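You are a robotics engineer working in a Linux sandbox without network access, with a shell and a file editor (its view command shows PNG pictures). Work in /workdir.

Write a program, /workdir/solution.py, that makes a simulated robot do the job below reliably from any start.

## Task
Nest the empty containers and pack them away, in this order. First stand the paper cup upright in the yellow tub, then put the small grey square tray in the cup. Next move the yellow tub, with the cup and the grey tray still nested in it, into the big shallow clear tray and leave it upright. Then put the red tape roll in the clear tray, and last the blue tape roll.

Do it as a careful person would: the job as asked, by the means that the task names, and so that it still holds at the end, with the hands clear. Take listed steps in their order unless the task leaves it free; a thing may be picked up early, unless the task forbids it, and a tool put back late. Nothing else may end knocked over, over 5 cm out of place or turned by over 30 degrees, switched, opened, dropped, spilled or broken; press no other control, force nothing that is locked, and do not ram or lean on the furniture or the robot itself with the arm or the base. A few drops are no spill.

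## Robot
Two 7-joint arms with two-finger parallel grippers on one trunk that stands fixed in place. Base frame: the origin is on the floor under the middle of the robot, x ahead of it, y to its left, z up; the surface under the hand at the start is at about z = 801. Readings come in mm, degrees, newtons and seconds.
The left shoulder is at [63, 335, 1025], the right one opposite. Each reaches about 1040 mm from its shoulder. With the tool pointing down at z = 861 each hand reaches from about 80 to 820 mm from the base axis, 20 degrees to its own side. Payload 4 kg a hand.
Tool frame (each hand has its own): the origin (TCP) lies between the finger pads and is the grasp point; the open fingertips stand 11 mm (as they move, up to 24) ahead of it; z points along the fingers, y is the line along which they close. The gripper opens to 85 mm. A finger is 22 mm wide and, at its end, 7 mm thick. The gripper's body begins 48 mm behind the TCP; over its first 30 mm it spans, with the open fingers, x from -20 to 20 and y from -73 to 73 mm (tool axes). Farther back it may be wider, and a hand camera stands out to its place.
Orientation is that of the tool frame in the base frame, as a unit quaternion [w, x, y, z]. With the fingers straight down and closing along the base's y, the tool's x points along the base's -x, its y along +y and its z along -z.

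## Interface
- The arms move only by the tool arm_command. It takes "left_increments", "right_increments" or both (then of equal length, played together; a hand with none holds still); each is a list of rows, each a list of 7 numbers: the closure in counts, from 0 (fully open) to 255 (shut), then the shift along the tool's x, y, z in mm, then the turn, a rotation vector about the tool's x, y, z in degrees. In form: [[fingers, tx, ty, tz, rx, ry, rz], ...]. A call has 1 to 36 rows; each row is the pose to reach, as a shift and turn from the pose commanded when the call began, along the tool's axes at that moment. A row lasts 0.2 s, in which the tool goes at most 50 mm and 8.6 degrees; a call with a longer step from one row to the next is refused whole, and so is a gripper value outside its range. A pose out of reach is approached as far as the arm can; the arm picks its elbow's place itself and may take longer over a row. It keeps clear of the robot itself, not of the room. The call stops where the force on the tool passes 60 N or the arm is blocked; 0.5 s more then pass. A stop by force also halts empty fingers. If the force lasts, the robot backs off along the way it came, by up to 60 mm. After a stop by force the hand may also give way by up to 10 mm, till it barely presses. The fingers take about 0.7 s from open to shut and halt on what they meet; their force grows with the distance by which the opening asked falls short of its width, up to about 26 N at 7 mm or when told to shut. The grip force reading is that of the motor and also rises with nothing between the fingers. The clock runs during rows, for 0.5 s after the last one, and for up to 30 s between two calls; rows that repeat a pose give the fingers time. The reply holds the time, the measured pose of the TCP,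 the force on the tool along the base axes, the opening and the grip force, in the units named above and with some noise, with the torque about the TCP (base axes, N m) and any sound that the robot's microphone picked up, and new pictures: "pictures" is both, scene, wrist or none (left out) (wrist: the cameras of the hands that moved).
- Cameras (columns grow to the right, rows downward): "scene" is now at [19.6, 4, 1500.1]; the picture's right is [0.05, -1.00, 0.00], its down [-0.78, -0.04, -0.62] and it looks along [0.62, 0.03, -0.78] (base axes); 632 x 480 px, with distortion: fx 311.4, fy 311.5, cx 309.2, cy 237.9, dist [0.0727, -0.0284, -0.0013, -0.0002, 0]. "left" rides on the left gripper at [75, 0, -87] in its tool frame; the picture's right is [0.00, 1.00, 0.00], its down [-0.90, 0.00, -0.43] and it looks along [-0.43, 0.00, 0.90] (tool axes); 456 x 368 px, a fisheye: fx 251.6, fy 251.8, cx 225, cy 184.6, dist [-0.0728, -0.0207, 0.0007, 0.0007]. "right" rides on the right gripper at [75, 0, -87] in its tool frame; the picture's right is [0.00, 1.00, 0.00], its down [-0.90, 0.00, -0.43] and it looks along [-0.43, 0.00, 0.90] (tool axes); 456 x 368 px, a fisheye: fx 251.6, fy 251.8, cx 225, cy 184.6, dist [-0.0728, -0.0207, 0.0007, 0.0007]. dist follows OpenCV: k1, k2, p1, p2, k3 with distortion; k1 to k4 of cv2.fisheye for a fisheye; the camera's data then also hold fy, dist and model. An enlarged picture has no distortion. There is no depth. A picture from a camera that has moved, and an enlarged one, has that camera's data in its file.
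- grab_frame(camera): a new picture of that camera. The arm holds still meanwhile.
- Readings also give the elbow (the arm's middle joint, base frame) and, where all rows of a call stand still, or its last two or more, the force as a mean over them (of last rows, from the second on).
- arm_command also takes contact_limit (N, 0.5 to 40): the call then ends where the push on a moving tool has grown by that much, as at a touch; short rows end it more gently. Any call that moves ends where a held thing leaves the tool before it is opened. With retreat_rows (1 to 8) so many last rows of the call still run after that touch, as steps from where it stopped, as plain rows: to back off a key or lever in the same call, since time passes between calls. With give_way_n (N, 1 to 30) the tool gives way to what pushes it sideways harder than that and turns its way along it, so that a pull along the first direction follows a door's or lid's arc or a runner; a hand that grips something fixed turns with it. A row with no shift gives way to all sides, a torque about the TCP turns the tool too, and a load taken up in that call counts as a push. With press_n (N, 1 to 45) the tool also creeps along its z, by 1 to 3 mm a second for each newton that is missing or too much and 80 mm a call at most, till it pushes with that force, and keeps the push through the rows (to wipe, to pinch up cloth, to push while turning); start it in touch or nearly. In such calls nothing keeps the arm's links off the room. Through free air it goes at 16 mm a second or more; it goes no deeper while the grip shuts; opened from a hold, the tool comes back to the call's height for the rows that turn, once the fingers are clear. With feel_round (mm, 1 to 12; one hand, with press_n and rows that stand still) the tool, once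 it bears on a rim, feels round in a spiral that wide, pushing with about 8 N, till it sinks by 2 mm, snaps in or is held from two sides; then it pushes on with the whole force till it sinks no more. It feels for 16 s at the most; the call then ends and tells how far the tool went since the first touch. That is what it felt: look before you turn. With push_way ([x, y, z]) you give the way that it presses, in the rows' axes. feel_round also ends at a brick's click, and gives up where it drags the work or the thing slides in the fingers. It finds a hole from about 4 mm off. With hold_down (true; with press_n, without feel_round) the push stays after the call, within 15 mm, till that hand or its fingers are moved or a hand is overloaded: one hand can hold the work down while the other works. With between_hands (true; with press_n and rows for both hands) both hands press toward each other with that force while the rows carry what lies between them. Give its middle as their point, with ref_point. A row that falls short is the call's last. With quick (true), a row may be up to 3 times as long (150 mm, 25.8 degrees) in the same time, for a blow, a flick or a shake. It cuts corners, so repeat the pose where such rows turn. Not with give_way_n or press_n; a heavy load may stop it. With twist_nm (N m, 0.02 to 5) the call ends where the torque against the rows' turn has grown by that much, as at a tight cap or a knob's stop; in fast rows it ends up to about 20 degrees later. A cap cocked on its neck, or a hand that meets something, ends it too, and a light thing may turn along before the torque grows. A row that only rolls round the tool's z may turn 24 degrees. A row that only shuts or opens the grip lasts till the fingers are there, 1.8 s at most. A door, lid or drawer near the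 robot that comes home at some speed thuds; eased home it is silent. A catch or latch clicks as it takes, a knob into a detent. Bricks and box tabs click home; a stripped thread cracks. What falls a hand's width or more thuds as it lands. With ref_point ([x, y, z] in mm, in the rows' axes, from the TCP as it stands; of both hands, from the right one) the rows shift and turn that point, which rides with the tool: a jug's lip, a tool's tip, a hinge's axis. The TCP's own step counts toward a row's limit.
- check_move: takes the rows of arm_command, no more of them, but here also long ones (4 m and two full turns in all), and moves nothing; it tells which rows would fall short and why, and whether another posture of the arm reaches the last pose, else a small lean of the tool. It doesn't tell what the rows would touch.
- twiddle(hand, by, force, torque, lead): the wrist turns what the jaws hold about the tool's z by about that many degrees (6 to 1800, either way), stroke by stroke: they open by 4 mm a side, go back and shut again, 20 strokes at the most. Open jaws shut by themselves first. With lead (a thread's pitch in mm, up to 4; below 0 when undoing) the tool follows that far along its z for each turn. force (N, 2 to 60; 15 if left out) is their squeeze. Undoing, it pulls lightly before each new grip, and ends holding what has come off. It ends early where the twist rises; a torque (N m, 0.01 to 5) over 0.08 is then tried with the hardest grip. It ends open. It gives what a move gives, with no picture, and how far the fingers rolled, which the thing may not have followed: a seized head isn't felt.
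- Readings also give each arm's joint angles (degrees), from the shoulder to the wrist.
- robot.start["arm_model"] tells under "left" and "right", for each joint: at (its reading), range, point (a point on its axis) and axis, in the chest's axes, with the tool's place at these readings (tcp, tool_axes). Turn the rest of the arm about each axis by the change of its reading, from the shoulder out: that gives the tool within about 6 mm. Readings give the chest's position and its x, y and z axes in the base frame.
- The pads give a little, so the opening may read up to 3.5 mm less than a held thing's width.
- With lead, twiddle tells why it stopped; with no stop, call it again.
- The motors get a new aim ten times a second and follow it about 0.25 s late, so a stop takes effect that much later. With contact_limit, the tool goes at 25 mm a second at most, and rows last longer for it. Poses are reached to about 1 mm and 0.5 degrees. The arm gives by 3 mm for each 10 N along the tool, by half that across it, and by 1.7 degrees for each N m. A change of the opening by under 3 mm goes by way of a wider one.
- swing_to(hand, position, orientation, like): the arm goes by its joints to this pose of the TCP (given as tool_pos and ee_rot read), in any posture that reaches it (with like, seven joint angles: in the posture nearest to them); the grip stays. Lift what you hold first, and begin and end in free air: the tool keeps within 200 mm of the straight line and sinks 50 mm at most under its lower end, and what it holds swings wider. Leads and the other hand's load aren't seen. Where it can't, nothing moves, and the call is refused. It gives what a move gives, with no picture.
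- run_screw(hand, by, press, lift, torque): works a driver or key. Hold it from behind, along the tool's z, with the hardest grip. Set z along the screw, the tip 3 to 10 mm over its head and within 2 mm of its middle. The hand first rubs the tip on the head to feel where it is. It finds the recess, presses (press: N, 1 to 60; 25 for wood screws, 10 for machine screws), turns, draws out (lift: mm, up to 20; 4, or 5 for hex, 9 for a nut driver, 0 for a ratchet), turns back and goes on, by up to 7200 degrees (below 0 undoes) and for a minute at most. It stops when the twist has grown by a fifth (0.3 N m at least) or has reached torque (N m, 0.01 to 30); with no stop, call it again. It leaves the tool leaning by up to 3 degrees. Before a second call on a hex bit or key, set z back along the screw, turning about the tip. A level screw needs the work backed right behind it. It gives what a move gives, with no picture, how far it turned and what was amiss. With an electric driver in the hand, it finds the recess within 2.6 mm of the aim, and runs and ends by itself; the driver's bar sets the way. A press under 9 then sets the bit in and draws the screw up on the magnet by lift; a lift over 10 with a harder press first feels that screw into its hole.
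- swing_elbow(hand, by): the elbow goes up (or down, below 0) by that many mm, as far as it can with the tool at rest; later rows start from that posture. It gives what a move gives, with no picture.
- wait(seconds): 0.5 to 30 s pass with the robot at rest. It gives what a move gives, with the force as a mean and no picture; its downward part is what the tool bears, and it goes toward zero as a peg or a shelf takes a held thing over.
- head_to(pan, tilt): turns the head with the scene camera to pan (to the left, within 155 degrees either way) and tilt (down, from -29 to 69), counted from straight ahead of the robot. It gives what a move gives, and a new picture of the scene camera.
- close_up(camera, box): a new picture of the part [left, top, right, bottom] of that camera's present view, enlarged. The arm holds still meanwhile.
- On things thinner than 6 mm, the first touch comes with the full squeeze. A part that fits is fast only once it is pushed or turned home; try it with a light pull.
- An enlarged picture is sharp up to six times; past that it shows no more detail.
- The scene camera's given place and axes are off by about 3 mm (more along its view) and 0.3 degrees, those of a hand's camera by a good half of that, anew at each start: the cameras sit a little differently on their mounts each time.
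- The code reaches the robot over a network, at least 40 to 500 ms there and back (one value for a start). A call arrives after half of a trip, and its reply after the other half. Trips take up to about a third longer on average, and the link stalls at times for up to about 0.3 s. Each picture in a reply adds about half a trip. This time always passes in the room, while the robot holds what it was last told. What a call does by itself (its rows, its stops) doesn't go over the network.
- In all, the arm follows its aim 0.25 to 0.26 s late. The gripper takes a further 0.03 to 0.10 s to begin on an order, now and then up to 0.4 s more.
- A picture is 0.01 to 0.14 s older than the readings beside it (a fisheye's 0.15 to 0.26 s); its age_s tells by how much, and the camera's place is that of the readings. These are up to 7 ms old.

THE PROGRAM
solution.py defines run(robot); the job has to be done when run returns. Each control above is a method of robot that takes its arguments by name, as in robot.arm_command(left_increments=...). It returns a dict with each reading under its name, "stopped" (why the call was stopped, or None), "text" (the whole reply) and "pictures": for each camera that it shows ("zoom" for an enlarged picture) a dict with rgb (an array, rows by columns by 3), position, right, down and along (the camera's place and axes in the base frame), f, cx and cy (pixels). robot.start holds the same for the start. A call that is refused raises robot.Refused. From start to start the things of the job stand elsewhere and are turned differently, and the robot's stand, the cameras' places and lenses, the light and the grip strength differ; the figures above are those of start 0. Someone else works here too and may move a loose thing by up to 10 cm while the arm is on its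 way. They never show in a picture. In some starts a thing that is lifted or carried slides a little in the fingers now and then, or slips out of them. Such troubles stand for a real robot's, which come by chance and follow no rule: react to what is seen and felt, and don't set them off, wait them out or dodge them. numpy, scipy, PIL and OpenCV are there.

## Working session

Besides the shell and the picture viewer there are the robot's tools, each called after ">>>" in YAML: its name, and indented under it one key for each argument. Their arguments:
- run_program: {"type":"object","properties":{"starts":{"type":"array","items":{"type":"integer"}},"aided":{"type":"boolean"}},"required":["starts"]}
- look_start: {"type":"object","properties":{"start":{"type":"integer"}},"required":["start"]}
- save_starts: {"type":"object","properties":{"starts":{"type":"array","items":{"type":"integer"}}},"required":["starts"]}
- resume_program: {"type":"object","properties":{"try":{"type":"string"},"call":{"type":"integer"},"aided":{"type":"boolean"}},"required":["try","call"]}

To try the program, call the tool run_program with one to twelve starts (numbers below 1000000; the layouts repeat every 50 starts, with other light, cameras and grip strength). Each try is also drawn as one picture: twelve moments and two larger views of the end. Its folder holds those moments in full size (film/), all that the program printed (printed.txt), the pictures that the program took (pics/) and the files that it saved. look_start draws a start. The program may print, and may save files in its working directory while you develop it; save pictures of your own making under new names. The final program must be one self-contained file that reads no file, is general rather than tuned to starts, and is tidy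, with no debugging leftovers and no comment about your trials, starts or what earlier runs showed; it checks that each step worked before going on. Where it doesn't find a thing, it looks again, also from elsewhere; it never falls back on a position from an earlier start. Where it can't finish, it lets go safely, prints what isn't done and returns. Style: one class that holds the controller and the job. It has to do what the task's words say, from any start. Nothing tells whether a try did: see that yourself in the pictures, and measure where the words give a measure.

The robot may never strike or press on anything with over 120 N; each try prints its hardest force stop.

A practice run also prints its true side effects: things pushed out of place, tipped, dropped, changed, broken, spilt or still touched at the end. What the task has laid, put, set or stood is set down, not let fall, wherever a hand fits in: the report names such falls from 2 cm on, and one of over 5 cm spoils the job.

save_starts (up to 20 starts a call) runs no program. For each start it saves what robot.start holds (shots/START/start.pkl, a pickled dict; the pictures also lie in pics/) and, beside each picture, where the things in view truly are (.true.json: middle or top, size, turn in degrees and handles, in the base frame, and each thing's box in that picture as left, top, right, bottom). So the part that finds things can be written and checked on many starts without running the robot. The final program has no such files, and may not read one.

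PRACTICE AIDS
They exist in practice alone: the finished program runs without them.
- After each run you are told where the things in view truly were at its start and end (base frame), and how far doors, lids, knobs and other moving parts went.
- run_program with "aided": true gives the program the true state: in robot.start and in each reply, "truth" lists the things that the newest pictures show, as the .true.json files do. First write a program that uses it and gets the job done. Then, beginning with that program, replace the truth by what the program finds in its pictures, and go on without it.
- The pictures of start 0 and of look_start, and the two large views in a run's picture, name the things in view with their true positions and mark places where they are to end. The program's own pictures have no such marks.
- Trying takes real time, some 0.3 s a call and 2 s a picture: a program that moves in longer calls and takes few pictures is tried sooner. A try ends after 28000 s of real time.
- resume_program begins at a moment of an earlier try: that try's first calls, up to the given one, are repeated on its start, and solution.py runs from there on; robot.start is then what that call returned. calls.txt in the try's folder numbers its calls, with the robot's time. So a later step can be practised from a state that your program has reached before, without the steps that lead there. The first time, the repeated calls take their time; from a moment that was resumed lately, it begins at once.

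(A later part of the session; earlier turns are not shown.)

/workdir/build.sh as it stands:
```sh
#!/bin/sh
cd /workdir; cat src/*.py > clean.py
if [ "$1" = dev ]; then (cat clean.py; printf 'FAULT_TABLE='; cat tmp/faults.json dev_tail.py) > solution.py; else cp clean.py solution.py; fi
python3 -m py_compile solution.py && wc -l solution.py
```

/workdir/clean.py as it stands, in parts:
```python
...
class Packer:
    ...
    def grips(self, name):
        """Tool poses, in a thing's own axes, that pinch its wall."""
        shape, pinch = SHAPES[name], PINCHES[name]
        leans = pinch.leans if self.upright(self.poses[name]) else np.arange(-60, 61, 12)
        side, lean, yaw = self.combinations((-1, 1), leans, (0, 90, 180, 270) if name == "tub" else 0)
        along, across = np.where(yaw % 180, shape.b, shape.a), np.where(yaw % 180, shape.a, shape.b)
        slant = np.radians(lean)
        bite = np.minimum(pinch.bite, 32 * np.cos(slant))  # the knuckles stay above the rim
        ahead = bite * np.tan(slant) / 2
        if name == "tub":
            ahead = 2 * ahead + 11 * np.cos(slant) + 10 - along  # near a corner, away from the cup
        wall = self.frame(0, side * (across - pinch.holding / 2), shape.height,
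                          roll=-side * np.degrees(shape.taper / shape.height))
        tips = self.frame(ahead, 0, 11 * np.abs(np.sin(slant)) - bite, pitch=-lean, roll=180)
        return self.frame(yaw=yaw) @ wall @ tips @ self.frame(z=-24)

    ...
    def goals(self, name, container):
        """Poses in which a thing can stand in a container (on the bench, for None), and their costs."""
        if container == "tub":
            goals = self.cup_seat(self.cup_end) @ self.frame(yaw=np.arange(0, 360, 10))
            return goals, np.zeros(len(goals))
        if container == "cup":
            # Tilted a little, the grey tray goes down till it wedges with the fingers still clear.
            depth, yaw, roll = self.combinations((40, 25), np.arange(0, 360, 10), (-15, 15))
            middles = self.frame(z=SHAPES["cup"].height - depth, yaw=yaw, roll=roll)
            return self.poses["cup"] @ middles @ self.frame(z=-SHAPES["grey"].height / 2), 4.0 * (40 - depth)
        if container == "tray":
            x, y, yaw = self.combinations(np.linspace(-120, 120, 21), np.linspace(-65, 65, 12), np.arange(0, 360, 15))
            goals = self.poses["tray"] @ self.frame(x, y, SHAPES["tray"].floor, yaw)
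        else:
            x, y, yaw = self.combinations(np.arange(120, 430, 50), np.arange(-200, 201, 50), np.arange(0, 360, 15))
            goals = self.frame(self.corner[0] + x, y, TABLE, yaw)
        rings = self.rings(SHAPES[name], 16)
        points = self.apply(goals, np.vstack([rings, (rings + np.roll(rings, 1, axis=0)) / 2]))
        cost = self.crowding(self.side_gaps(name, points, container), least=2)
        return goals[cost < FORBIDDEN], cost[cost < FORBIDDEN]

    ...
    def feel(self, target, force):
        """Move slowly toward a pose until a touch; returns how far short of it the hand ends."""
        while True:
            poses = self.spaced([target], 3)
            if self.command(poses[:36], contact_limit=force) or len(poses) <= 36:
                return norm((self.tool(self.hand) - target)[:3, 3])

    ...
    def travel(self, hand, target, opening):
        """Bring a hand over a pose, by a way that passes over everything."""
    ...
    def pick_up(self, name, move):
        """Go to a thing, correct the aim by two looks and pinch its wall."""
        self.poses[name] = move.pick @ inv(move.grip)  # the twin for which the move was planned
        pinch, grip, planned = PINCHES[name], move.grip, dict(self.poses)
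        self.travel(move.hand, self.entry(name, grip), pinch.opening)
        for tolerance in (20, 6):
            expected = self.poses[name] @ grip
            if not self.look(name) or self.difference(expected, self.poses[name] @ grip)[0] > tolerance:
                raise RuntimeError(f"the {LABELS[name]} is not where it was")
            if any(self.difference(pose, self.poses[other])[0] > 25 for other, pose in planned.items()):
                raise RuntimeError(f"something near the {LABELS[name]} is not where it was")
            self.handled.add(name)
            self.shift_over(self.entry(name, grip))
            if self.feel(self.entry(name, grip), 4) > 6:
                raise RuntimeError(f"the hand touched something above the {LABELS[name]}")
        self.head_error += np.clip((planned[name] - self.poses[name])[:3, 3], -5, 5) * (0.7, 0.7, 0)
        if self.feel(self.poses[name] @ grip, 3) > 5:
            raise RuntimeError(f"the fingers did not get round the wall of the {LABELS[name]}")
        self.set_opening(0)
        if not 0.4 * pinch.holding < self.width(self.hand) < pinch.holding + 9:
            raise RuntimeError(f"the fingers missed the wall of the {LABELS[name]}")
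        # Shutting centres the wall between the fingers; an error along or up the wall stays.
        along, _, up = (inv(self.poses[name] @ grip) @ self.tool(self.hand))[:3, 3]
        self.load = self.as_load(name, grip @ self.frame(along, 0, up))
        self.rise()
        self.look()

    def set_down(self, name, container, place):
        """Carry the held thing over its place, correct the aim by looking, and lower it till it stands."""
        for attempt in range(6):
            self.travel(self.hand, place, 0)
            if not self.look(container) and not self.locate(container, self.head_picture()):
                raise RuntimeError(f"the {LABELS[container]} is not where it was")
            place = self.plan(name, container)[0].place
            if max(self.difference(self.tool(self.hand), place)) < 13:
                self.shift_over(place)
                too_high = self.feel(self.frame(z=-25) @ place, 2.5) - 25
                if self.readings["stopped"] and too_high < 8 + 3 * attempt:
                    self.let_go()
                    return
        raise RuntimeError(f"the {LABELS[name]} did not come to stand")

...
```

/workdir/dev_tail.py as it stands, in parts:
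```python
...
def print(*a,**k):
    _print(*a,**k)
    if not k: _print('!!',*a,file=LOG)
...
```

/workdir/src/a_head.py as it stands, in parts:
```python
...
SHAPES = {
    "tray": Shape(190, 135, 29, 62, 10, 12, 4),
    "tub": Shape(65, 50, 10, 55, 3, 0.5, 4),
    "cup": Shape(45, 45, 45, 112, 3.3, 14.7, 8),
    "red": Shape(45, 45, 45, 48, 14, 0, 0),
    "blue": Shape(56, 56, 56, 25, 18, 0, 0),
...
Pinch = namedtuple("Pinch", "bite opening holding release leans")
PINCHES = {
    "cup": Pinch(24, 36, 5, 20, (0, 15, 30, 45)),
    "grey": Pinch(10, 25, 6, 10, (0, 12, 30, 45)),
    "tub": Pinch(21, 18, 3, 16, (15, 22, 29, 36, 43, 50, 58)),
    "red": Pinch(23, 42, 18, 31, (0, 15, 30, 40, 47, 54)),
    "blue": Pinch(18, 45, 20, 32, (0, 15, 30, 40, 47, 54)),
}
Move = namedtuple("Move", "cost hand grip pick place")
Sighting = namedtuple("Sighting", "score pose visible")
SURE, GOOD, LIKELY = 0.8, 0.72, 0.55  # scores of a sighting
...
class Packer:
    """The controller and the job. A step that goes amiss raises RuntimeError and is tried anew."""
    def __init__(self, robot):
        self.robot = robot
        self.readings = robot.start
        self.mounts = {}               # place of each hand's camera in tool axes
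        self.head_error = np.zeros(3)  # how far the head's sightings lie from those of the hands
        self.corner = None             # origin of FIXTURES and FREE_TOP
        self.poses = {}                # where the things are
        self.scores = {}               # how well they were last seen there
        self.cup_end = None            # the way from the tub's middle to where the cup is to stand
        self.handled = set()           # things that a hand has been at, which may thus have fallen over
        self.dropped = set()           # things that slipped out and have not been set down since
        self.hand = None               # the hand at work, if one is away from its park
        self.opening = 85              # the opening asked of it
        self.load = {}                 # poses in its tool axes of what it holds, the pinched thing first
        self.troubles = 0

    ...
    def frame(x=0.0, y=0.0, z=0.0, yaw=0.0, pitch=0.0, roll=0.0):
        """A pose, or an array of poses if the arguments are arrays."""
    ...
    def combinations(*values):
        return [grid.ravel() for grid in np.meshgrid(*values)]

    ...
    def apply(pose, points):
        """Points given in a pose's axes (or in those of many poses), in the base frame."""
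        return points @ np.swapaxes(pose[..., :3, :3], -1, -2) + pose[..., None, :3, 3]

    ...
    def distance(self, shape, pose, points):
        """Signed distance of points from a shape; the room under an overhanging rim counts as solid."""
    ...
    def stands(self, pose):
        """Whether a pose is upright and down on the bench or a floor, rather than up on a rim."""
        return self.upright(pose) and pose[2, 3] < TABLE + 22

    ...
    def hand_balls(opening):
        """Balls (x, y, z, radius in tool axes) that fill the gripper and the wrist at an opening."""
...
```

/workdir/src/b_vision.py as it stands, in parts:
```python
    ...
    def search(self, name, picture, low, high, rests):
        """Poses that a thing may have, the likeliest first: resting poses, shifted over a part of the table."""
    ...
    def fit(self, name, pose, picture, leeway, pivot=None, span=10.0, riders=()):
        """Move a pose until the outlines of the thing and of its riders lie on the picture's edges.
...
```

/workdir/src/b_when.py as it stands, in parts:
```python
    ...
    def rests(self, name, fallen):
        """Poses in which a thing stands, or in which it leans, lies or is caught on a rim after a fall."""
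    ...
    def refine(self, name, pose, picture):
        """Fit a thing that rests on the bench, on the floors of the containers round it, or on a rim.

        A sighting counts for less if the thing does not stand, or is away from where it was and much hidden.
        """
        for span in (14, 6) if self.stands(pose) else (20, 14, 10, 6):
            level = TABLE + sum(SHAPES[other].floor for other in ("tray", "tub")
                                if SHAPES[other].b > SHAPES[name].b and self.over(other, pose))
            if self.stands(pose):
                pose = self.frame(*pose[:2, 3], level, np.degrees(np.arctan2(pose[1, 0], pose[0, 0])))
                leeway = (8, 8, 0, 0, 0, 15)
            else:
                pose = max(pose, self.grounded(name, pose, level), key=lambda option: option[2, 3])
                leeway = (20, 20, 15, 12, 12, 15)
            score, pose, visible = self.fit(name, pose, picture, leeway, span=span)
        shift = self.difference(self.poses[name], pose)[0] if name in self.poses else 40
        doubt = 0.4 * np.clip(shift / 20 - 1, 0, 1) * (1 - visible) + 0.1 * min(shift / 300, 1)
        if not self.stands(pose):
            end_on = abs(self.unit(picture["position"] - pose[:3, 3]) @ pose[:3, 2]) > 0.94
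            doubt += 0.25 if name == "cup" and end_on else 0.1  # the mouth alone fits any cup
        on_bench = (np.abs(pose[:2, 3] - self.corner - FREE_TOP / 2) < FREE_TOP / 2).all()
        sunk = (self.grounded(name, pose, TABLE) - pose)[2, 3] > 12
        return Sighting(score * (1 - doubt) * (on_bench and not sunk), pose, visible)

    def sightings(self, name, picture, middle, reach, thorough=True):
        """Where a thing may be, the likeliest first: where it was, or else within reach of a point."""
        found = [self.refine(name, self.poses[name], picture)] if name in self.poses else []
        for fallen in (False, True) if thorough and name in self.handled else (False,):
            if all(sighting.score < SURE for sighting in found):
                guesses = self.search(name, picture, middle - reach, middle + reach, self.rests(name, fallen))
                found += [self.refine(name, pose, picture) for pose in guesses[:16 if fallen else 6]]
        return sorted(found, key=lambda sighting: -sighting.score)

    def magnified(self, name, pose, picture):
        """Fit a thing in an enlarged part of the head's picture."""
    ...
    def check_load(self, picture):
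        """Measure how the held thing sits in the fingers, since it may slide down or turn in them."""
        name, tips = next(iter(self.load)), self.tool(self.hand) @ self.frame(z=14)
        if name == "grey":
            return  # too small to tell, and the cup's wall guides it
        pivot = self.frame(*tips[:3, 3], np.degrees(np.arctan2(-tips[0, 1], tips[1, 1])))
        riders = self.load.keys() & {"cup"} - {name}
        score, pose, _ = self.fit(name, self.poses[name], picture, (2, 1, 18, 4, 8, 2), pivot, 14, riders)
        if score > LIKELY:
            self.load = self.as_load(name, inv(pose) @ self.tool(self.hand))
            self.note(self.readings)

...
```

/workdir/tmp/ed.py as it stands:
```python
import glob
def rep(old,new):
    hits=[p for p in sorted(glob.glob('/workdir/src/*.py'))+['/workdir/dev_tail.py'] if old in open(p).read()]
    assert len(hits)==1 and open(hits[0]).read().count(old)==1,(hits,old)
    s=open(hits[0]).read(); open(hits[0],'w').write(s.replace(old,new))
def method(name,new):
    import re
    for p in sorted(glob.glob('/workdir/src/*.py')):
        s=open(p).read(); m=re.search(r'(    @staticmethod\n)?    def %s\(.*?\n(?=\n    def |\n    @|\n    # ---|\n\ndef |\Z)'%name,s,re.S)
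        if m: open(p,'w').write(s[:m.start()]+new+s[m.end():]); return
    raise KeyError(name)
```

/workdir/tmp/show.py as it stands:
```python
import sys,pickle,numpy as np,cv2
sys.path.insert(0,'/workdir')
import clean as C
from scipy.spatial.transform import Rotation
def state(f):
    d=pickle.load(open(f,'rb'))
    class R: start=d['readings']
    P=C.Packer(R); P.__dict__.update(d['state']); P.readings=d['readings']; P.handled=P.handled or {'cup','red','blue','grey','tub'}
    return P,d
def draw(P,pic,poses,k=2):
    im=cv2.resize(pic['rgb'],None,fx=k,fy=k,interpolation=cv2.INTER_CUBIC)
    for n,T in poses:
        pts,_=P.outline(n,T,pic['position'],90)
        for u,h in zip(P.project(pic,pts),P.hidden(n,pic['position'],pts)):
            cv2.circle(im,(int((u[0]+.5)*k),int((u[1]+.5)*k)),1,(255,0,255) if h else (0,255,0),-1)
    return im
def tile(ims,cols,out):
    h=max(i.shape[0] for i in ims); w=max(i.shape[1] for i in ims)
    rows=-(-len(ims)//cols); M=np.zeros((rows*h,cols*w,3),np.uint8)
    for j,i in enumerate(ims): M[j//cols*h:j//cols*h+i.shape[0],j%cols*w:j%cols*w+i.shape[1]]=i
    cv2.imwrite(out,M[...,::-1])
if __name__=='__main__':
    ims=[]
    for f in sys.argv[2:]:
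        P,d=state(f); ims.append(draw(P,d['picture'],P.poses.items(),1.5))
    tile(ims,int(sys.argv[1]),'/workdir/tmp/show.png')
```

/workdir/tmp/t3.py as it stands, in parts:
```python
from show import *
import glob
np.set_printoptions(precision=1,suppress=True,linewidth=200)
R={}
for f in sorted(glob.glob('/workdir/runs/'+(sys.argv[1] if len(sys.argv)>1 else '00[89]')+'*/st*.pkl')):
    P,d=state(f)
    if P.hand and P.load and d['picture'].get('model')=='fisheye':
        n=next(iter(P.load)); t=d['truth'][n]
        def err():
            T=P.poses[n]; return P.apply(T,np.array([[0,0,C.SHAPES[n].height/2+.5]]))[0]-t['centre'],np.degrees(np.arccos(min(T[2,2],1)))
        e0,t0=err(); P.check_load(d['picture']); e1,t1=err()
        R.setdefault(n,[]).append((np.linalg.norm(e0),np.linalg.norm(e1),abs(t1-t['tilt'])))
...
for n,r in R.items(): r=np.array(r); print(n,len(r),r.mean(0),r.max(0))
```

```bash
cd /workdir/tmp && cat > e30.py <<'EOF'
from ed import *
import glob
method('sightings','''    def sightings(self, name, picture, middle, reach, thorough=True):
        """Where a thing may be, the likeliest first: as it was, or else within reach of a point."""
        as_it_was = self.refine(name, self.poses[name], picture) if name in self.poses else None
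        found = [as_it_was] if as_it_was else []
        for fallen in (False, True) if thorough and name in self.handled else (False,):
            if all(sighting.score < SURE for sighting in found):
                guesses = self.search(name, picture, middle - reach, middle + reach, self.rests(name, fallen))
                found += [self.refine(name, pose, picture) for pose in guesses[:16 if fallen else 6]]
        return sorted(found, key=lambda sighting: -sighting.score - 0.05 * (sighting is as_it_was))
''')
rep('''            if self.stands(pose):
                pose = self.frame(*pose[:2, 3], level, np.degrees(np.arctan2(pose[1, 0], pose[0, 0])))
                leeway = (8, 8, 0, 0, 0, 15)
            else:
''','''            yaw = np.degrees(np.arctan2(pose[1, 0], pose[0, 0]))
            if self.stands(pose):
                pose, leeway = self.frame(*pose[:2, 3], level, yaw), (8, 8, 0, 0, 0, 15)
            elif name == "cup" and pose[2, 2] > 0.99:
                pose, leeway = self.frame(*pose[:3, 3], yaw), (8, 8, 15, 0, 0, 0)
            else:
''')
rep('''        score, pose, _ = self.fit(name, self.poses[name], picture, (2, 1, 18, 4, 8, 2), pivot, 14, riders)
''','''        leeway = (3, 1, 18, 2, 2, 2) if name == "cup" else (2, 1, 18, 4, 8, 2)
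        score, pose, _ = self.fit(name, self.poses[name], picture, leeway, pivot, 14, riders)
''')
for p in glob.glob('/workdir/src/*.py'):
    s=open(p).read(); open(p,'w').write(s.replace('PINCHES[','self.pinches['))
rep('''Move = namedtuple(''','''CLASP = Pinch(12, 70, 48, 54, (0, 12, 30))  # round the whole grey tray, whichever way up it lies
Move = namedtuple(''')
rep('''        self.hand = None               # the hand at work''','''        self.pinches = dict(PINCHES)
        self.hand = None               # the hand at work''')
rep('''        if container == "cup":
            # Tilted a little, the grey tray goes down till it wedges with the fingers still clear.
            depth, yaw, roll = self.combinations((40, 25), np.arange(0, 360, 10), (-15, 15))
''','''        if container == "cup":
            # Tilted a little, the pinched grey tray goes down till it wedges with the fingers still clear.
            depths, rolls = ((12, 6), 0) if self.pinches[name] is CLASP else ((40, 25), (-15, 15))
            depth, yaw, roll = self.combinations(depths, np.arange(0, 360, 10), rolls)
''')
rep('''        if self.feel(self.poses[name] @ grip, 3) > 5:
''','''        if self.feel(self.poses[name] @ grip, 3) > 5:
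            if name == "grey" and self.troubles:  # it may have fallen on its face
                self.pinches[name] = CLASP
''')
rep('''                too_high = self.feel(self.frame(z=-25) @ place, 2.5) - 25
                if self.readings["stopped"] and too_high < 8 + 3 * attempt:
''','''                too_high = self.feel(self.frame(z=-beyond) @ place, 2.5) - beyond
                if (self.readings["stopped"] or not beyond) and too_high < 8 + 3 * attempt:
''')
rep('''        for attempt in range(6):
            self.travel(self.hand, place, 0)''','''        beyond = 0 if container and self.pinches[name] is CLASP else 25  # wide fingers would jam in the cup
        for attempt in range(6):
            self.travel(self.hand, place, 0)''')
EOF
python3 e30.py && cd .. && ./build.sh dev && cd tmp && python3 t3.py 01[12] | tail -20
python3 - <<'EOF'
import sys; sys.path.insert(0,'/workdir/tmp')
from show import *
P=C.Packer(type('R',(),{'start':None}))
cup=P.frame(0,0,0)
for op in (48,52,54):
  b=P.hand_balls(op)
  print(op,'tip',b[0,2]+3.5)
  for lean in (0,12,30):
    P.poses={'grey':P.frame()}; P.pinches['grey']=C.CLASP._replace(leans=(lean,)); g=P.grips('grey')[0]
    print(op,lean,[ (d,round(float((P.distance(C.SHAPES['cup'],cup,P.apply(P.frame(z=112-d-8)@g,b[:,:3]))-b[:,3]).min()),1)) for d in (6,12,18,24,30)])
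EOF
```

```text
1175 solution.py
011_start111/st027.pkl cup [-4.7  1.3 -0.7] 5 -> [-4.6  1.8 -1.1] 5 0
011_start111/st095.pkl cup [-2.3  1.3 -0.1] 3 -> [-2.4  2.  -0.9] 4 1
012_start106/st026.pkl cup [-3.  -0.1  1. ] 0 -> [-3.   1.   0.1] 1 3
012_start115/st026.pkl cup [-3.  -1.   1.7] 1 -> [-3.9 -0.4  1.2] 2 3
012_start119/st097.pkl tub [1.5 1.  9.3] 0 -> [-0.5  0.5 -0.8] 7 7
cup 34 [1.5 1.3 0.8] [4.9 5.1 5. ]
grey 32 [2.2 2.2 1.2] [6.9 6.9 3. ]
tub 41 [1.1 0.7 0.4] [9.4 1.5 1.1]
red 32 [1.4 0.9 0.9] [3.1 1.9 3.2]
blue 35 [1.  0.7 0.5] [2.7 1.2 1. ]
48 tip 21.41428382163673
48 0 [(6, 4.5), (12, 3.4), (18, 2.6), (24, 1.8), (30, 1.1)]
48 12 [(6, 5.3), (12, 3.5), (18, 2.8), (24, 2.0), (30, 1.2)]
48 30 [(6, 5.9), (12, 3.4), (18, 2.7), (24, 1.6), (30, 0.0)]
52 tip 20.685994397021474
52 0 [(6, 3.0), (12, 1.5), (18, 0.7), (24, -0.1), (30, -0.9)]
52 12 [(6, 4.0), (12, 1.5), (18, 0.8), (24, 0.0), (30, -0.7)]
52 30 [(6, 4.7), (12, 1.5), (18, 0.7), (24, -0.4), (30, -1.4)]
54 tip 20.289677021175265
54 0 [(6, 2.4), (12, 0.5), (18, -0.3), (24, -1.1), (30, -1.8)]
54 12 [(6, 3.5), (12, 0.6), (18, -0.1), (24, -0.9), (30, -1.7)]
54 30 [(6, 4.2), (12, 0.7), (18, -0.3), (24, -1.4), (30, -2.1)]
```

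```bash
cd /workdir && echo '{"159":[["tub",170]],"150":[["cup",90]],"156":[["cup",85]],"153":[["grey",150]],"155":[["grey",100]],"157":[["grey",65]],"158":[["grey",200]]}' > tmp/faults.json && ./build.sh dev
```

```text
1175 solution.py
```

>>> run_program:
  starts: [159,150,156,153,155,157,158]
  aided: true

```text
start 159: the program crashed; ended at 17 s after 3 calls; force stops 0; side effects: none; picture: runs/017_start159/film.png
truly, at the start (base frame, mm): paper cup middle [566.0, -204.0, 858.0], turned -129.0 degrees; count tub top [484.0, 14.0, 805.0], turned -180.0 degrees; bracket tray middle [546.0, 157.0, 809.0], turned -150.0 degrees; yellow parts tub middle [484.0, 14.0, 829.0], turned -180.0 degrees; tub tray top [925.0, -246.0, 805.0], turned -92.0 degrees; tape roll middle [830.0, 135.0, 825.0], turned 54.0 degrees; clear top tray middle [925.0, -246.0, 832.0], turned -92.0 degrees; masking tape middle [476.0, -374.0, 814.0], turned -111.0 degrees
truly, at the end (base frame, mm): paper cup middle [566.0, -204.0, 858.0], turned -129.0 degrees; count tub top [484.0, 14.0, 805.0], turned -180.0 degrees; bracket tray middle [546.0, 157.0, 809.0], turned -150.0 degrees; yellow parts tub middle [484.0, 14.0, 829.0], turned -180.0 degrees; tub tray top [925.0, -246.0, 805.0], turned -92.0 degrees; tape roll middle [830.0, 135.0, 825.0], turned 54.0 degrees; clear top tray middle [925.0, -246.0, 832.0], turned -92.0 degrees; masking tape middle [476.0, -374.0, 814.0], turned -111.0 degrees
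 | corner None room 999 j5 0
Traceback (most recent call last):
  File "solution.py", line 1174, in run
    try: P.work()
         ~~~~~~^^
  File "solution.py", line 1089, in work
    self.survey()
    ~~~~~~~~~~~^^
  File "solution.py", line 547, in survey
    picture = self.head_picture(pan)
  File "solution.py", line 1158, in head_picture
    def head_picture(s,*a): return s.keep(super().head_picture(*a))
                                   ~~~~~~^^^^^^^^^^^^^^^^^^^^^^^^^^
  File "solution.py", line 1156, in keep
    pickle.dump(dict(picture=p,truth=s.robot.truth,state={k:v for k,v in s.__dict__.items() if k not in('robot','readings','last')},readings={k:v for k,v in s.readings.items() if k!='pictures'}),open(f'st{s.robot.n:03d}.pkl','wb')); return p
    ~~~~~~~~~~~^^^^^^^^^^^^^^^^^^^^^^^^^^^^^^^^^^^^^^^^^^^^^^^^^^^^^^^^^^^^^^^^^^^^^^^^^^^^^^^^^^^^^^^^^^^^^^^^^^^^^^^^^^^^^^^^^^^^^^^^^^^^^^^^^^^^^^^^^^^^^^^^^^^^^^^^^^^^^^^^^^^^^^^^^^^^^^^^^^^^^^^^^^^^^^^^^^^^^^^^^^^^^^^^^^^^^^^^
_pickle.PicklingError: Can't pickle <class '<run_path>.Pinch'>: import of module '<run_path>' failed

start 150: the program crashed; ended at 17 s after 3 calls; force stops 0; side effects: none; picture: runs/017_start150/film.png
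truly, at the start (base frame, mm): paper cup middle [391.0, -54.0, 858.0], turned 94.0 degrees; count tub top [460.0, 106.0, 805.0], turned -61.0 degrees; bracket tray middle [532.0, 377.0, 809.0], turned 44.0 degrees; yellow parts tub middle [460.0, 106.0, 829.0], turned -61.0 degrees; tub tray top [946.0, -34.0, 805.0], turned 113.0 degrees; tape roll middle [820.0, 390.0, 825.0], turned 71.0 degrees; clear top tray middle [946.0, -34.0, 832.0], turned 113.0 degrees; masking tape middle [472.0, -302.0, 814.0], turned 129.0 degrees
truly, at the end (base frame, mm): paper cup middle [391.0, -54.0, 858.0], turned 94.0 degrees; count tub top [460.0, 106.0, 805.0], turned -61.0 degrees; bracket tray middle [532.0, 377.0, 809.0], turned 44.0 degrees; yellow parts tub middle [460.0, 106.0, 829.0], turned -61.0 degrees; tub tray top [946.0, -34.0, 805.0], turned 113.0 degrees; tape roll middle [820.0, 390.0, 825.0], turned 71.0 degrees; clear top tray middle [946.0, -34.0, 832.0], turned 113.0 degrees; masking tape middle [472.0, -302.0, 814.0], turned 129.0 degrees
 | corner None room 999 j5 0
Traceback (most recent call last):
  File "solution.py", line 1174, in run
    try: P.work()
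         ~~~~~~^^
  File "solution.py", line 1089, in work
    self.survey()
    ~~~~~~~~~~~^^
  File "solution.py", line 547, in survey
    picture = self.head_picture(pan)
  File "solution.py", line 1158, in head_picture
    def head_picture(s,*a): return s.keep(super().head_picture(*a))
                                   ~~~~~~^^^^^^^^^^^^^^^^^^^^^^^^^^
  File "solution.py", line 1156, in keep
    pickle.dump(dict(picture=p,truth=s.robot.truth,state={k:v for k,v in s.__dict__.items() if k not in('robot','readings','last')},readings={k:v for k,v in s.readings.items() if k!='pictures'}),open(f'st{s.robot.n:03d}.pkl','wb')); return p
    ~~~~~~~~~~~^^^^^^^^^^^^^^^^^^^^^^^^^^^^^^^^^^^^^^^^^^^^^^^^^^^^^^^^^^^^^^^^^^^^^^^^^^^^^^^^^^^^^^^^^^^^^^^^^^^^^^^^^^^^^^^^^^^^^^^^^^^^^^^^^^^^^^^^^^^^^^^^^^^^^^^^^^^^^^^^^^^^^^^^^^^^^^^^^^^^^^^^^^^^^^^^^^^^^^^^^^^^^^^^^^^^^^^^
_pickle.PicklingError: Can't pickle <class '<run_path>.Pinch'>: import of module '<run_path>' failed

start 156: the program crashed; ended at 18 s after 3 calls; force stops 0; side effects: none; picture: runs/017_start156/film.png
truly, at the start (base frame, mm): paper cup middle [517.0, -145.0, 858.0], turned 68.0 degrees; count tub top [541.0, 7.0, 805.0], turned -117.0 degrees; bracket tray middle [509.0, 258.0, 809.0], turned -2.0 degrees; yellow parts tub middle [541.0, 7.0, 829.0], turned -117.0 degrees; tub tray top [978.0, -164.0, 805.0], turned 45.0 degrees; tape roll middle [741.0, 423.0, 825.0], turned 123.0 degrees; clear top tray middle [978.0, -164.0, 832.0], turned 45.0 degrees; masking tape middle [602.0, -336.0, 814.0], turned -146.0 degrees
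truly, at the end (base frame, mm): paper cup middle [517.0, -145.0, 858.0], turned 68.0 degrees; count tub top [541.0, 7.0, 805.0], turned -117.0 degrees; bracket tray middle [509.0, 258.0, 809.0], turned -2.0 degrees; yellow parts tub middle [541.0, 7.0, 829.0], turned -117.0 degrees; tub tray top [978.0, -164.0, 805.0], turned 45.0 degrees; tape roll middle [741.0, 423.0, 825.0], turned 123.0 degrees; clear top tray middle [978.0, -164.0, 832.0], turned 45.0 degrees; masking tape middle [602.0, -336.0, 814.0], turned -146.0 degrees
 | corner None room 999 j5 0
Traceback (most recent call last):
  File "solution.py", line 1174, in run
    try: P.work()
         ~~~~~~^^
  File "solution.py", line 1089, in work
    self.survey()
    ~~~~~~~~~~~^^
  File "solution.py", line 547, in survey
    picture = self.head_picture(pan)
  File "solution.py", line 1158, in head_picture
    def head_picture(s,*a): return s.keep(super().head_picture(*a))
                                   ~~~~~~^^^^^^^^^^^^^^^^^^^^^^^^^^
  File "solution.py", line 1156, in keep
    pickle.dump(dict(picture=p,truth=s.robot.truth,state={k:v for k,v in s.__dict__.items() if k not in('robot','readings','last')},readings={k:v for k,v in s.readings.items() if k!='pictures'}),open(f'st{s.robot.n:03d}.pkl','wb')); return p
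    ~~~~~~~~~~~^^^^^^^^^^^^^^^^^^^^^^^^^^^^^^^^^^^^^^^^^^^^^^^^^^^^^^^^^^^^^^^^^^^^^^^^^^^^^^^^^^^^^^^^^^^^^^^^^^^^^^^^^^^^^^^^^^^^^^^^^^^^^^^^^^^^^^^^^^^^^^^^^^^^^^^^^^^^^^^^^^^^^^^^^^^^^^^^^^^^^^^^^^^^^^^^^^^^^^^^^^^^^^^^^^^^^^^^
_pickle.PicklingError: Can't pickle <class '<run_path>.Pinch'>: import of module '<run_path>' failed

start 153: the program crashed; ended at 17 s after 3 calls; force stops 0; side effects: none; picture: runs/017_start153/film.png
truly, at the start (base frame, mm): paper cup middle [495.0, -100.0, 858.0], turned 162.0 degrees; count tub top [425.0, 168.0, 805.0], turned -124.0 degrees; bracket tray middle [516.0, 347.0, 809.0], turned 7.0 degrees; yellow parts tub middle [425.0, 168.0, 829.0], turned -124.0 degrees; tub tray top [1002.0, -35.0, 805.0], turned -17.0 degrees; tape roll middle [623.0, 325.0, 825.0], turned -6.0 degrees; clear top tray middle [1002.0, -35.0, 832.0], turned -17.0 degrees; masking tape middle [580.0, -283.0, 814.0], turned -49.0 degrees
truly, at the end (base frame, mm): paper cup middle [495.0, -100.0, 858.0], turned 162.0 degrees; count tub top [425.0, 168.0, 805.0], turned -124.0 degrees; bracket tray middle [516.0, 347.0, 809.0], turned 7.0 degrees; yellow parts tub middle [425.0, 168.0, 829.0], turned -124.0 degrees; tub tray top [1002.0, -35.0, 805.0], turned -17.0 degrees; tape roll middle [623.0, 325.0, 825.0], turned -6.0 degrees; clear top tray middle [1002.0, -35.0, 832.0], turned -17.0 degrees; masking tape middle [580.0, -283.0, 814.0], turned -49.0 degrees
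 | corner None room 999 j5 0
Traceback (most recent call last):
  File "solution.py", line 1174, in run
    try: P.work()
         ~~~~~~^^
  File "solution.py", line 1089, in work
    self.survey()
    ~~~~~~~~~~~^^
  File "solution.py", line 547, in survey
    picture = self.head_picture(pan)
  File "solution.py", line 1158, in head_picture
    def head_picture(s,*a): return s.keep(super().head_picture(*a))
                                   ~~~~~~^^^^^^^^^^^^^^^^^^^^^^^^^^
  File "solution.py", line 1156, in keep
    pickle.dump(dict(picture=p,truth=s.robot.truth,state={k:v for k,v in s.__dict__.items() if k not in('robot','readings','last')},readings={k:v for k,v in s.readings.items() if k!='pictures'}),open(f'st{s.robot.n:03d}.pkl','wb')); return p
    ~~~~~~~~~~~^^^^^^^^^^^^^^^^^^^^^^^^^^^^^^^^^^^^^^^^^^^^^^^^^^^^^^^^^^^^^^^^^^^^^^^^^^^^^^^^^^^^^^^^^^^^^^^^^^^^^^^^^^^^^^^^^^^^^^^^^^^^^^^^^^^^^^^^^^^^^^^^^^^^^^^^^^^^^^^^^^^^^^^^^^^^^^^^^^^^^^^^^^^^^^^^^^^^^^^^^^^^^^^^^^^^^^^^
_pickle.PicklingError: Can't pickle <class '<run_path>.Pinch'>: import of module '<run_path>' failed

start 155: the program crashed; ended at 17 s after 3 calls; force stops 0; side effects: none; picture: runs/017_start155/film.png
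truly, at the start (base frame, mm): paper cup middle [450.0, -201.0, 858.0], turned -36.0 degrees; count tub top [555.0, -34.0, 805.0], turned -95.0 degrees; bracket tray middle [569.0, 185.0, 809.0], turned 36.0 degrees; yellow parts tub middle [555.0, -34.0, 829.0], turned -95.0 degrees; tub tray top [960.0, -35.0, 805.0], turned -177.0 degrees; tape roll middle [710.0, 437.0, 825.0], turned 83.0 degrees; clear top tray middle [960.0, -35.0, 832.0], turned -177.0 degrees; masking tape middle [406.0, -345.0, 814.0], turned 164.0 degrees
truly, at the end (base frame, mm): paper cup middle [450.0, -201.0, 858.0], turned -36.0 degrees; count tub top [555.0, -34.0, 805.0], turned -95.0 degrees; bracket tray middle [569.0, 185.0, 809.0], turned 36.0 degrees; yellow parts tub middle [555.0, -34.0, 829.0], turned -95.0 degrees; tub tray top [960.0, -35.0, 805.0], turned -177.0 degrees; tape roll middle [710.0, 437.0, 825.0], turned 83.0 degrees; clear top tray middle [960.0, -35.0, 832.0], turned -177.0 degrees; masking tape middle [406.0, -345.0, 814.0], turned 164.0 degrees
 | corner None room 999 j5 0
Traceback (most recent call last):
  File "solution.py", line 1174, in run
    try: P.work()
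         ~~~~~~^^
  File "solution.py", line 1089, in work
    self.survey()
    ~~~~~~~~~~~^^
  File "solution.py", line 547, in survey
    picture = self.head_picture(pan)
  File "solution.py", line 1158, in head_picture
    def head_picture(s,*a): return s.keep(super().head_picture(*a))
                                   ~~~~~~^^^^^^^^^^^^^^^^^^^^^^^^^^
  File "solution.py", line 1156, in keep
    pickle.dump(dict(picture=p,truth=s.robot.truth,state={k:v for k,v in s.__dict__.items() if k not in('robot','readings','last')},readings={k:v for k,v in s.readings.items() if k!='pictures'}),open(f'st{s.robot.n:03d}.pkl','wb')); return p
    ~~~~~~~~~~~^^^^^^^^^^^^^^^^^^^^^^^^^^^^^^^^^^^^^^^^^^^^^^^^^^^^^^^^^^^^^^^^^^^^^^^^^^^^^^^^^^^^^^^^^^^^^^^^^^^^^^^^^^^^^^^^^^^^^^^^^^^^^^^^^^^^^^^^^^^^^^^^^^^^^^^^^^^^^^^^^^^^^^^^^^^^^^^^^^^^^^^^^^^^^^^^^^^^^^^^^^^^^^^^^^^^^^^^
_pickle.PicklingError: Can't pickle <class '<run_path>.Pinch'>: import of module '<run_path>' failed

start 157: the program crashed; ended at 17 s after 3 calls; force stops 0; side effects: none; picture: runs/017_start157/film.png
truly, at the start (base frame, mm): paper cup middle [437.0, -351.0, 858.0], turned -124.0 degrees; count tub top [603.0, -122.0, 805.0], turned 89.0 degrees; bracket tray middle [584.0, 227.0, 809.0], turned 179.0 degrees; yellow parts tub middle [603.0, -122.0, 829.0], turned 89.0 degrees; tub tray top [918.0, -59.0, 805.0], turned -155.0 degrees; tape roll middle [736.0, 238.0, 825.0], turned 86.0 degrees; clear top tray middle [918.0, -59.0, 832.0], turned -155.0 degrees; masking tape middle [409.0, -165.0, 814.0], turned -44.0 degrees
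truly, at the end (base frame, mm): paper cup middle [437.0, -351.0, 858.0], turned -124.0 degrees; count tub top [603.0, -122.0, 805.0], turned 89.0 degrees; bracket tray middle [584.0, 227.0, 809.0], turned 179.0 degrees; yellow parts tub middle [603.0, -122.0, 829.0], turned 89.0 degrees; tub tray top [918.0, -59.0, 805.0], turned -155.0 degrees; tape roll middle [736.0, 238.0, 825.0], turned 86.0 degrees; clear top tray middle [918.0, -59.0, 832.0], turned -155.0 degrees; masking tape middle [409.0, -165.0, 814.0], turned -44.0 degrees
 | corner None room 999 j5 0
Traceback (most recent call last):
  File "solution.py", line 1174, in run
    try: P.work()
         ~~~~~~^^
  File "solution.py", line 1089, in work
    self.survey()
    ~~~~~~~~~~~^^
  File "solution.py", line 547, in survey
    picture = self.head_picture(pan)
  File "solution.py", line 1158, in head_picture
    def head_picture(s,*a): return s.keep(super().head_picture(*a))
                                   ~~~~~~^^^^^^^^^^^^^^^^^^^^^^^^^^
  File "solution.py", line 1156, in keep
    pickle.dump(dict(picture=p,truth=s.robot.truth,state={k:v for k,v in s.__dict__.items() if k not in('robot','readings','last')},readings={k:v for k,v in s.readings.items() if k!='pictures'}),open(f'st{s.robot.n:03d}.pkl','wb')); return p
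    ~~~~~~~~~~~^^^^^^^^^^^^^^^^^^^^^^^^^^^^^^^^^^^^^^^^^^^^^^^^^^^^^^^^^^^^^^^^^^^^^^^^^^^^^^^^^^^^^^^^^^^^^^^^^^^^^^^^^^^^^^^^^^^^^^^^^^^^^^^^^^^^^^^^^^^^^^^^^^^^^^^^^^^^^^^^^^^^^^^^^^^^^^^^^^^^^^^^^^^^^^^^^^^^^^^^^^^^^^^^^^^^^^^^
_pickle.PicklingError: Can't pickle <class '<run_path>.Pinch'>: import of module '<run_path>' failed

start 158: the program crashed; ended at 17 s after 3 calls; force stops 0; side effects: none; picture: runs/017_start158/film.png
truly, at the start (base frame, mm): paper cup middle [416.0, -127.0, 858.0], turned -104.0 degrees; count tub top [597.0, -45.0, 805.0], turned 168.0 degrees; bracket tray middle [383.0, 1.0, 809.0], turned -94.0 degrees; yellow parts tub middle [597.0, -45.0, 829.0], turned 168.0 degrees; tub tray top [915.0, -209.0, 805.0], turned -165.0 degrees; tape roll middle [767.0, 174.0, 825.0], turned 7.0 degrees; clear top tray middle [915.0, -209.0, 832.0], turned -165.0 degrees; masking tape middle [466.0, -417.0, 814.0], turned 9.0 degrees
truly, at the end (base frame, mm): paper cup middle [416.0, -127.0, 858.0], turned -104.0 degrees; count tub top [597.0, -45.0, 805.0], turned 168.0 degrees; bracket tray middle [383.0, 1.0, 809.0], turned -94.0 degrees; yellow parts tub middle [597.0, -45.0, 829.0], turned 168.0 degrees; tub tray top [915.0, -209.0, 805.0], turned -165.0 degrees; tape roll middle [767.0, 174.0, 825.0], turned 7.0 degrees; clear top tray middle [915.0, -209.0, 832.0], turned -165.0 degrees; masking tape middle [466.0, -417.0, 814.0], turned 9.0 degrees
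 | corner None room 999 j5 0
Traceback (most recent call last):
  File "solution.py", line 1174, in run
    try: P.work()
         ~~~~~~^^
  File "solution.py", line 1089, in work
    self.survey()
    ~~~~~~~~~~~^^
  File "solution.py", line 547, in survey
    picture = self.head_picture(pan)
  File "solution.py", line 1158, in head_picture
    def head_picture(s,*a): return s.keep(super().head_picture(*a))
                                   ~~~~~~^^^^^^^^^^^^^^^^^^^^^^^^^^
  File "solution.py", line 1156, in keep
    pickle.dump(dict(picture=p,truth=s.robot.truth,state={k:v for k,v in s.__dict__.items() if k not in('robot','readings','last')},readings={k:v for k,v in s.readings.items() if k!='pictures'}),open(f'st{s.robot.n:03d}.pkl','wb')); return p
    ~~~~~~~~~~~^^^^^^^^^^^^^^^^^^^^^^^^^^^^^^^^^^^^^^^^^^^^^^^^^^^^^^^^^^^^^^^^^^^^^^^^^^^^^^^^^^^^^^^^^^^^^^^^^^^^^^^^^^^^^^^^^^^^^^^^^^^^^^^^^^^^^^^^^^^^^^^^^^^^^^^^^^^^^^^^^^^^^^^^^^^^^^^^^^^^^^^^^^^^^^^^^^^^^^^^^^^^^^^^^^^^^^^^
_pickle.PicklingError: Can't pickle <class '<run_path>.Pinch'>: import of module '<run_path>' failed
```

```bash
cd /workdir && sed -i "s/('robot','readings','last')/('robot','readings','last','pinches')/" dev_tail.py && ./build.sh dev
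```

```text
1175 solution.py
```

>>> run_program:
  starts: [159,150,156,153,155,157,158]
  aided: true

```text
start 159: the program ran to its end; ended at 740 s after 473 calls; force stops 0; side effects: none; picture: runs/018_start159/film.png
truly, at the start (base frame, mm): paper cup middle [566.0, -204.0, 858.0], turned -129.0 degrees; count tub top [484.0, 14.0, 805.0], turned -180.0 degrees; bracket tray middle [546.0, 157.0, 809.0], turned -150.0 degrees; yellow parts tub middle [484.0, 14.0, 829.0], turned -180.0 degrees; tub tray top [925.0, -246.0, 805.0], turned -92.0 degrees; tape roll middle [830.0, 135.0, 825.0], turned 54.0 degrees; clear top tray middle [925.0, -246.0, 832.0], turned -92.0 degrees; masking tape middle [476.0, -374.0, 814.0], turned -111.0 degrees
truly, at the end (base frame, mm): paper cup middle [922.0, -165.0, 866.0], turned -76.0 degrees; count tub top [901.0, -154.0, 809.0], turned 177.0 degrees; bracket tray middle [922.0, -165.0, 872.0], turned -150.0 degrees; yellow parts tub middle [901.0, -154.0, 833.0], turned 177.0 degrees; tub tray top [925.0, -246.0, 805.0], turned -92.0 degrees; tape roll middle [859.0, -269.0, 829.0], turned 3.0 degrees; clear top tray middle [925.0, -246.0, 832.0], turned -92.0 degrees; masking tape middle [965.0, -332.0, 818.0], turned -123.0 degrees
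Looking again: the yellow tub slipped out of the fingers.
Looking again: the yellow tub slipped out of the fingers.
Looking again: the yellow tub slipped out of the fingers.
Looking again: the fingers did not get round the wall of the grey tray.
Looking again: the red tape roll slipped out of the fingers.
cup>tub:r17 grey>cup:l12 tub>tray:r29 tub>tray:r29 tub>tray:r22 DROP tub>None:r1 cup>None:r37 cup>tub:r17 grey>cup:l12 grey>cup:l12 tub>tray:r29 red>tray:r47 red>tray:r47 blue>None:r15 blue>tray:r40 | corner [ 345.6 -474. ] room 82 j5 62.4

start 150: the program ran to its end; ended at 348 s after 210 calls; force stops 0; side effects: none; picture: runs/018_start150/film.png
truly, at the start (base frame, mm): paper cup middle [391.0, -54.0, 858.0], turned 94.0 degrees; count tub top [460.0, 106.0, 805.0], turned -61.0 degrees; bracket tray middle [532.0, 377.0, 809.0], turned 44.0 degrees; yellow parts tub middle [460.0, 106.0, 829.0], turned -61.0 degrees; tub tray top [946.0, -34.0, 805.0], turned 113.0 degrees; tape roll middle [820.0, 390.0, 825.0], turned 71.0 degrees; clear top tray middle [946.0, -34.0, 832.0], turned 113.0 degrees; masking tape middle [472.0, -302.0, 814.0], turned 129.0 degrees
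truly, at the end (base frame, mm): paper cup middle [942.0, -108.0, 866.0], turned 94.0 degrees; bracket tray middle [942.0, -108.0, 870.0], turned -87.0 degrees; yellow parts tub middle [943.0, -125.0, 833.0], turned -82.0 degrees; tub tray top [946.0, -34.0, 805.0], turned 113.0 degrees; tape roll middle [966.0, 90.0, 829.0], turned 48.0 degrees; clear top tray middle [946.0, -34.0, 832.0], turned 113.0 degrees; masking tape middle [885.0, 5.0, 818.0], turned 177.0 degrees
Looking again: the paper cup slipped out of the fingers.
cup>tub:r17 DROP cup>tub:l17 grey>cup:l12 tub>tray:r36 red>tray:l47 blue>tray:l40 | corner [ 341.3 -372. ] room 61 j5 61.9

start 156: the program ran to its end; ended at 528 s after 275 calls; force stops 0; side effects: none; picture: runs/018_start156/film.png
truly, at the start (base frame, mm): paper cup middle [517.0, -145.0, 858.0], turned 68.0 degrees; count tub top [541.0, 7.0, 805.0], turned -117.0 degrees; bracket tray middle [509.0, 258.0, 809.0], turned -2.0 degrees; yellow parts tub middle [541.0, 7.0, 829.0], turned -117.0 degrees; tub tray top [978.0, -164.0, 805.0], turned 45.0 degrees; tape roll middle [741.0, 423.0, 825.0], turned 123.0 degrees; clear top tray middle [978.0, -164.0, 832.0], turned 45.0 degrees; masking tape middle [602.0, -336.0, 814.0], turned -146.0 degrees
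truly, at the end (base frame, mm): paper cup middle [1043.0, -111.0, 866.0], turned 106.0 degrees; bracket tray middle [1042.0, -111.0, 870.0], turned -49.0 degrees; yellow parts tub middle [1041.0, -127.0, 833.0], turned -90.0 degrees; tape roll middle [925.0, -126.0, 829.0], turned 91.0 degrees; clear top tray middle [978.0, -164.0, 832.0], turned 45.0 degrees; masking tape middle [915.0, -252.0, 818.0], turned -138.0 degrees
Looking again: the paper cup slipped out of the fingers.
Looking again: the blue tape roll is not where it was.
Looking again: the blue tape roll slipped out of the fingers.
cup>tub:r17 DROP cup>tub:r17 grey>cup:l12 tub>None:l29 tub>tray:r58 red>tray:l54 blue>tray:r30 blue>tray:r30 blue>tray:r30 | corner [ 376. -420.] room 116 j5 33.6

start 153: the program ran to its end; ended at 398 s after 254 calls; force stops 0; side effects: none; picture: runs/018_start153/film.png
truly, at the start (base frame, mm): paper cup middle [495.0, -100.0, 858.0], turned 162.0 degrees; count tub top [425.0, 168.0, 805.0], turned -124.0 degrees; bracket tray middle [516.0, 347.0, 809.0], turned 7.0 degrees; yellow parts tub middle [425.0, 168.0, 829.0], turned -124.0 degrees; tub tray top [1002.0, -35.0, 805.0], turned -17.0 degrees; tape roll middle [623.0, 325.0, 825.0], turned -6.0 degrees; clear top tray middle [1002.0, -35.0, 832.0], turned -17.0 degrees; masking tape middle [580.0, -283.0, 814.0], turned -49.0 degrees
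truly, at the end (base frame, mm): paper cup middle [1058.0, -58.0, 866.0], turned -103.0 degrees; count tub top [1045.0, -55.0, 809.0], turned -63.0 degrees; bracket tray middle [1058.0, -58.0, 870.0], turned -1.0 degrees; yellow parts tub middle [1045.0, -55.0, 833.0], turned -63.0 degrees; tub tray top [1002.0, -35.0, 805.0], turned -17.0 degrees; tape roll middle [925.0, -78.0, 829.0], turned -36.0 degrees; clear top tray middle [1002.0, -35.0, 832.0], turned -17.0 degrees; masking tape middle [914.0, 45.0, 818.0], turned 5.0 degrees
Looking again: the grey tray is not where it was.
Looking again: the grey tray slipped out of the fingers.
Looking again: the grey tray is not seen in the cup.
cup>tub:l17 grey>cup:l12 grey>cup:l12 DROP grey>cup:l12 tub>None:l22 tub>tray:r58 red>tray:r40 blue>tray:l40 | corner [ 343.4 -366. ] room 85 j5 47.1

start 155: the program ran to its end; ended at 535 s after 282 calls; force stops 0; side effects: none; picture: runs/018_start155/film.png
truly, at the start (base frame, mm): paper cup middle [450.0, -201.0, 858.0], turned -36.0 degrees; count tub top [555.0, -34.0, 805.0], turned -95.0 degrees; bracket tray middle [569.0, 185.0, 809.0], turned 36.0 degrees; yellow parts tub middle [555.0, -34.0, 829.0], turned -95.0 degrees; tub tray top [960.0, -35.0, 805.0], turned -177.0 degrees; tape roll middle [710.0, 437.0, 825.0], turned 83.0 degrees; clear top tray middle [960.0, -35.0, 832.0], turned -177.0 degrees; masking tape middle [406.0, -345.0, 814.0], turned 164.0 degrees
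truly, at the end (base frame, mm): paper cup middle [1014.0, -79.0, 866.0], turned 9.0 degrees; count tub top [996.0, -63.0, 809.0], turned -57.0 degrees; bracket tray middle [1014.0, -79.0, 870.0], turned 138.0 degrees; yellow parts tub middle [996.0, -63.0, 833.0], turned -57.0 degrees; tub tray top [960.0, -35.0, 805.0], turned -177.0 degrees; tape roll middle [897.0, 27.0, 829.0], turned 47.0 degrees; clear top tray middle [960.0, -35.0, 832.0], turned -177.0 degrees; masking tape middle [854.0, -93.0, 818.0], turned -134.0 degrees
Looking again: the grey tray slipped out of the fingers.
Looking again: the red tape roll slipped out of the fingers.
Looking again: the red tape roll slipped out of the fingers.
cup>tub:r17 grey>cup:r12 DROP grey>cup:l12 tub>None:l15 tub>tray:r50 red>tray:l40 red>tray:l40 red>tray:l40 blue>tray:l40 | corner [ 334.7 -410. ] room 120 j5 23.0

start 157: the program ran to its end; ended at 833 s after 522 calls; force stops 0; side effects: none; picture: runs/018_start157/film.png
truly, at the start (base frame, mm): paper cup middle [437.0, -351.0, 858.0], turned -124.0 degrees; count tub top [603.0, -122.0, 805.0], turned 89.0 degrees; bracket tray middle [584.0, 227.0, 809.0], turned 179.0 degrees; yellow parts tub middle [603.0, -122.0, 829.0], turned 89.0 degrees; tub tray top [918.0, -59.0, 805.0], turned -155.0 degrees; tape roll middle [736.0, 238.0, 825.0], turned 86.0 degrees; clear top tray middle [918.0, -59.0, 832.0], turned -155.0 degrees; masking tape middle [409.0, -165.0, 814.0], turned -44.0 degrees
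truly, at the end (base frame, mm): paper cup middle [553.0, 68.0, 862.0], turned -62.0 degrees; count tub top [559.0, 50.0, 805.0], turned 120.0 degrees; bracket tray middle [702.0, 80.0, 826.0], turned 39.0 degrees; yellow parts tub middle [559.0, 50.0, 829.0], turned 120.0 degrees; tub tray top [918.0, -59.0, 805.0], turned -155.0 degrees; tape roll middle [736.0, 238.0, 825.0], turned 86.0 degrees; clear top tray middle [918.0, -59.0, 832.0], turned -155.0 degrees; masking tape middle [409.0, -165.0, 814.0], turned -44.0 degrees
Looking again: the grey tray slipped out of the fingers.
Not done: the grey tray has not been stood in the paper cup.
Not done: the yellow tub has not been stood in the clear tray.
Not done: the red tape roll has not been stood in the clear tray.
Not done: the blue tape roll has not been stood in the clear tray.
cup>tub:r17 grey>cup:l12 DROP tub>None:r29 tub>None:r29 tub>None:r29 tub>None:r36 tub>None:r36 tub>None:r29 tub>None:r29 tub>None:r29 tub>None:r29 tub>None:r29 tub>None:r29 | corner [ 339.1 -428. ] room 142 j5 36.2

start 158: the program ran to its end; ended at 354 s after 205 calls; force stops 0; side effects: none; picture: runs/018_start158/film.png
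truly, at the start (base frame, mm): paper cup middle [416.0, -127.0, 858.0], turned -104.0 degrees; count tub top [597.0, -45.0, 805.0], turned 168.0 degrees; bracket tray middle [383.0, 1.0, 809.0], turned -94.0 degrees; yellow parts tub middle [597.0, -45.0, 829.0], turned 168.0 degrees; tub tray top [915.0, -209.0, 805.0], turned -165.0 degrees; tape roll middle [767.0, 174.0, 825.0], turned 7.0 degrees; clear top tray middle [915.0, -209.0, 832.0], turned -165.0 degrees; masking tape middle [466.0, -417.0, 814.0], turned 9.0 degrees
truly, at the end (base frame, mm): paper cup middle [1001.0, -212.0, 866.0], turned -97.0 degrees; count tub top [981.0, -210.0, 809.0], turned 180.0 degrees; bracket tray middle [1001.0, -212.0, 872.0], turned -152.0 degrees; yellow parts tub middle [981.0, -210.0, 833.0], turned 180.0 degrees; tub tray top [915.0, -209.0, 805.0], turned -165.0 degrees; tape roll middle [856.0, -170.0, 829.0], turned -12.0 degrees; clear top tray middle [915.0, -209.0, 832.0], turned -165.0 degrees; masking tape middle [826.0, -287.0, 818.0], turned 49.0 degrees
Looking again: the grey tray slipped out of the fingers.
cup>tub:r17 grey>cup:r12 DROP grey>cup:l12 tub>tray:r36 red>tray:r40 blue>tray:r15 | corner [ 341.2 -466. ] room 95 j5 62.0
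```

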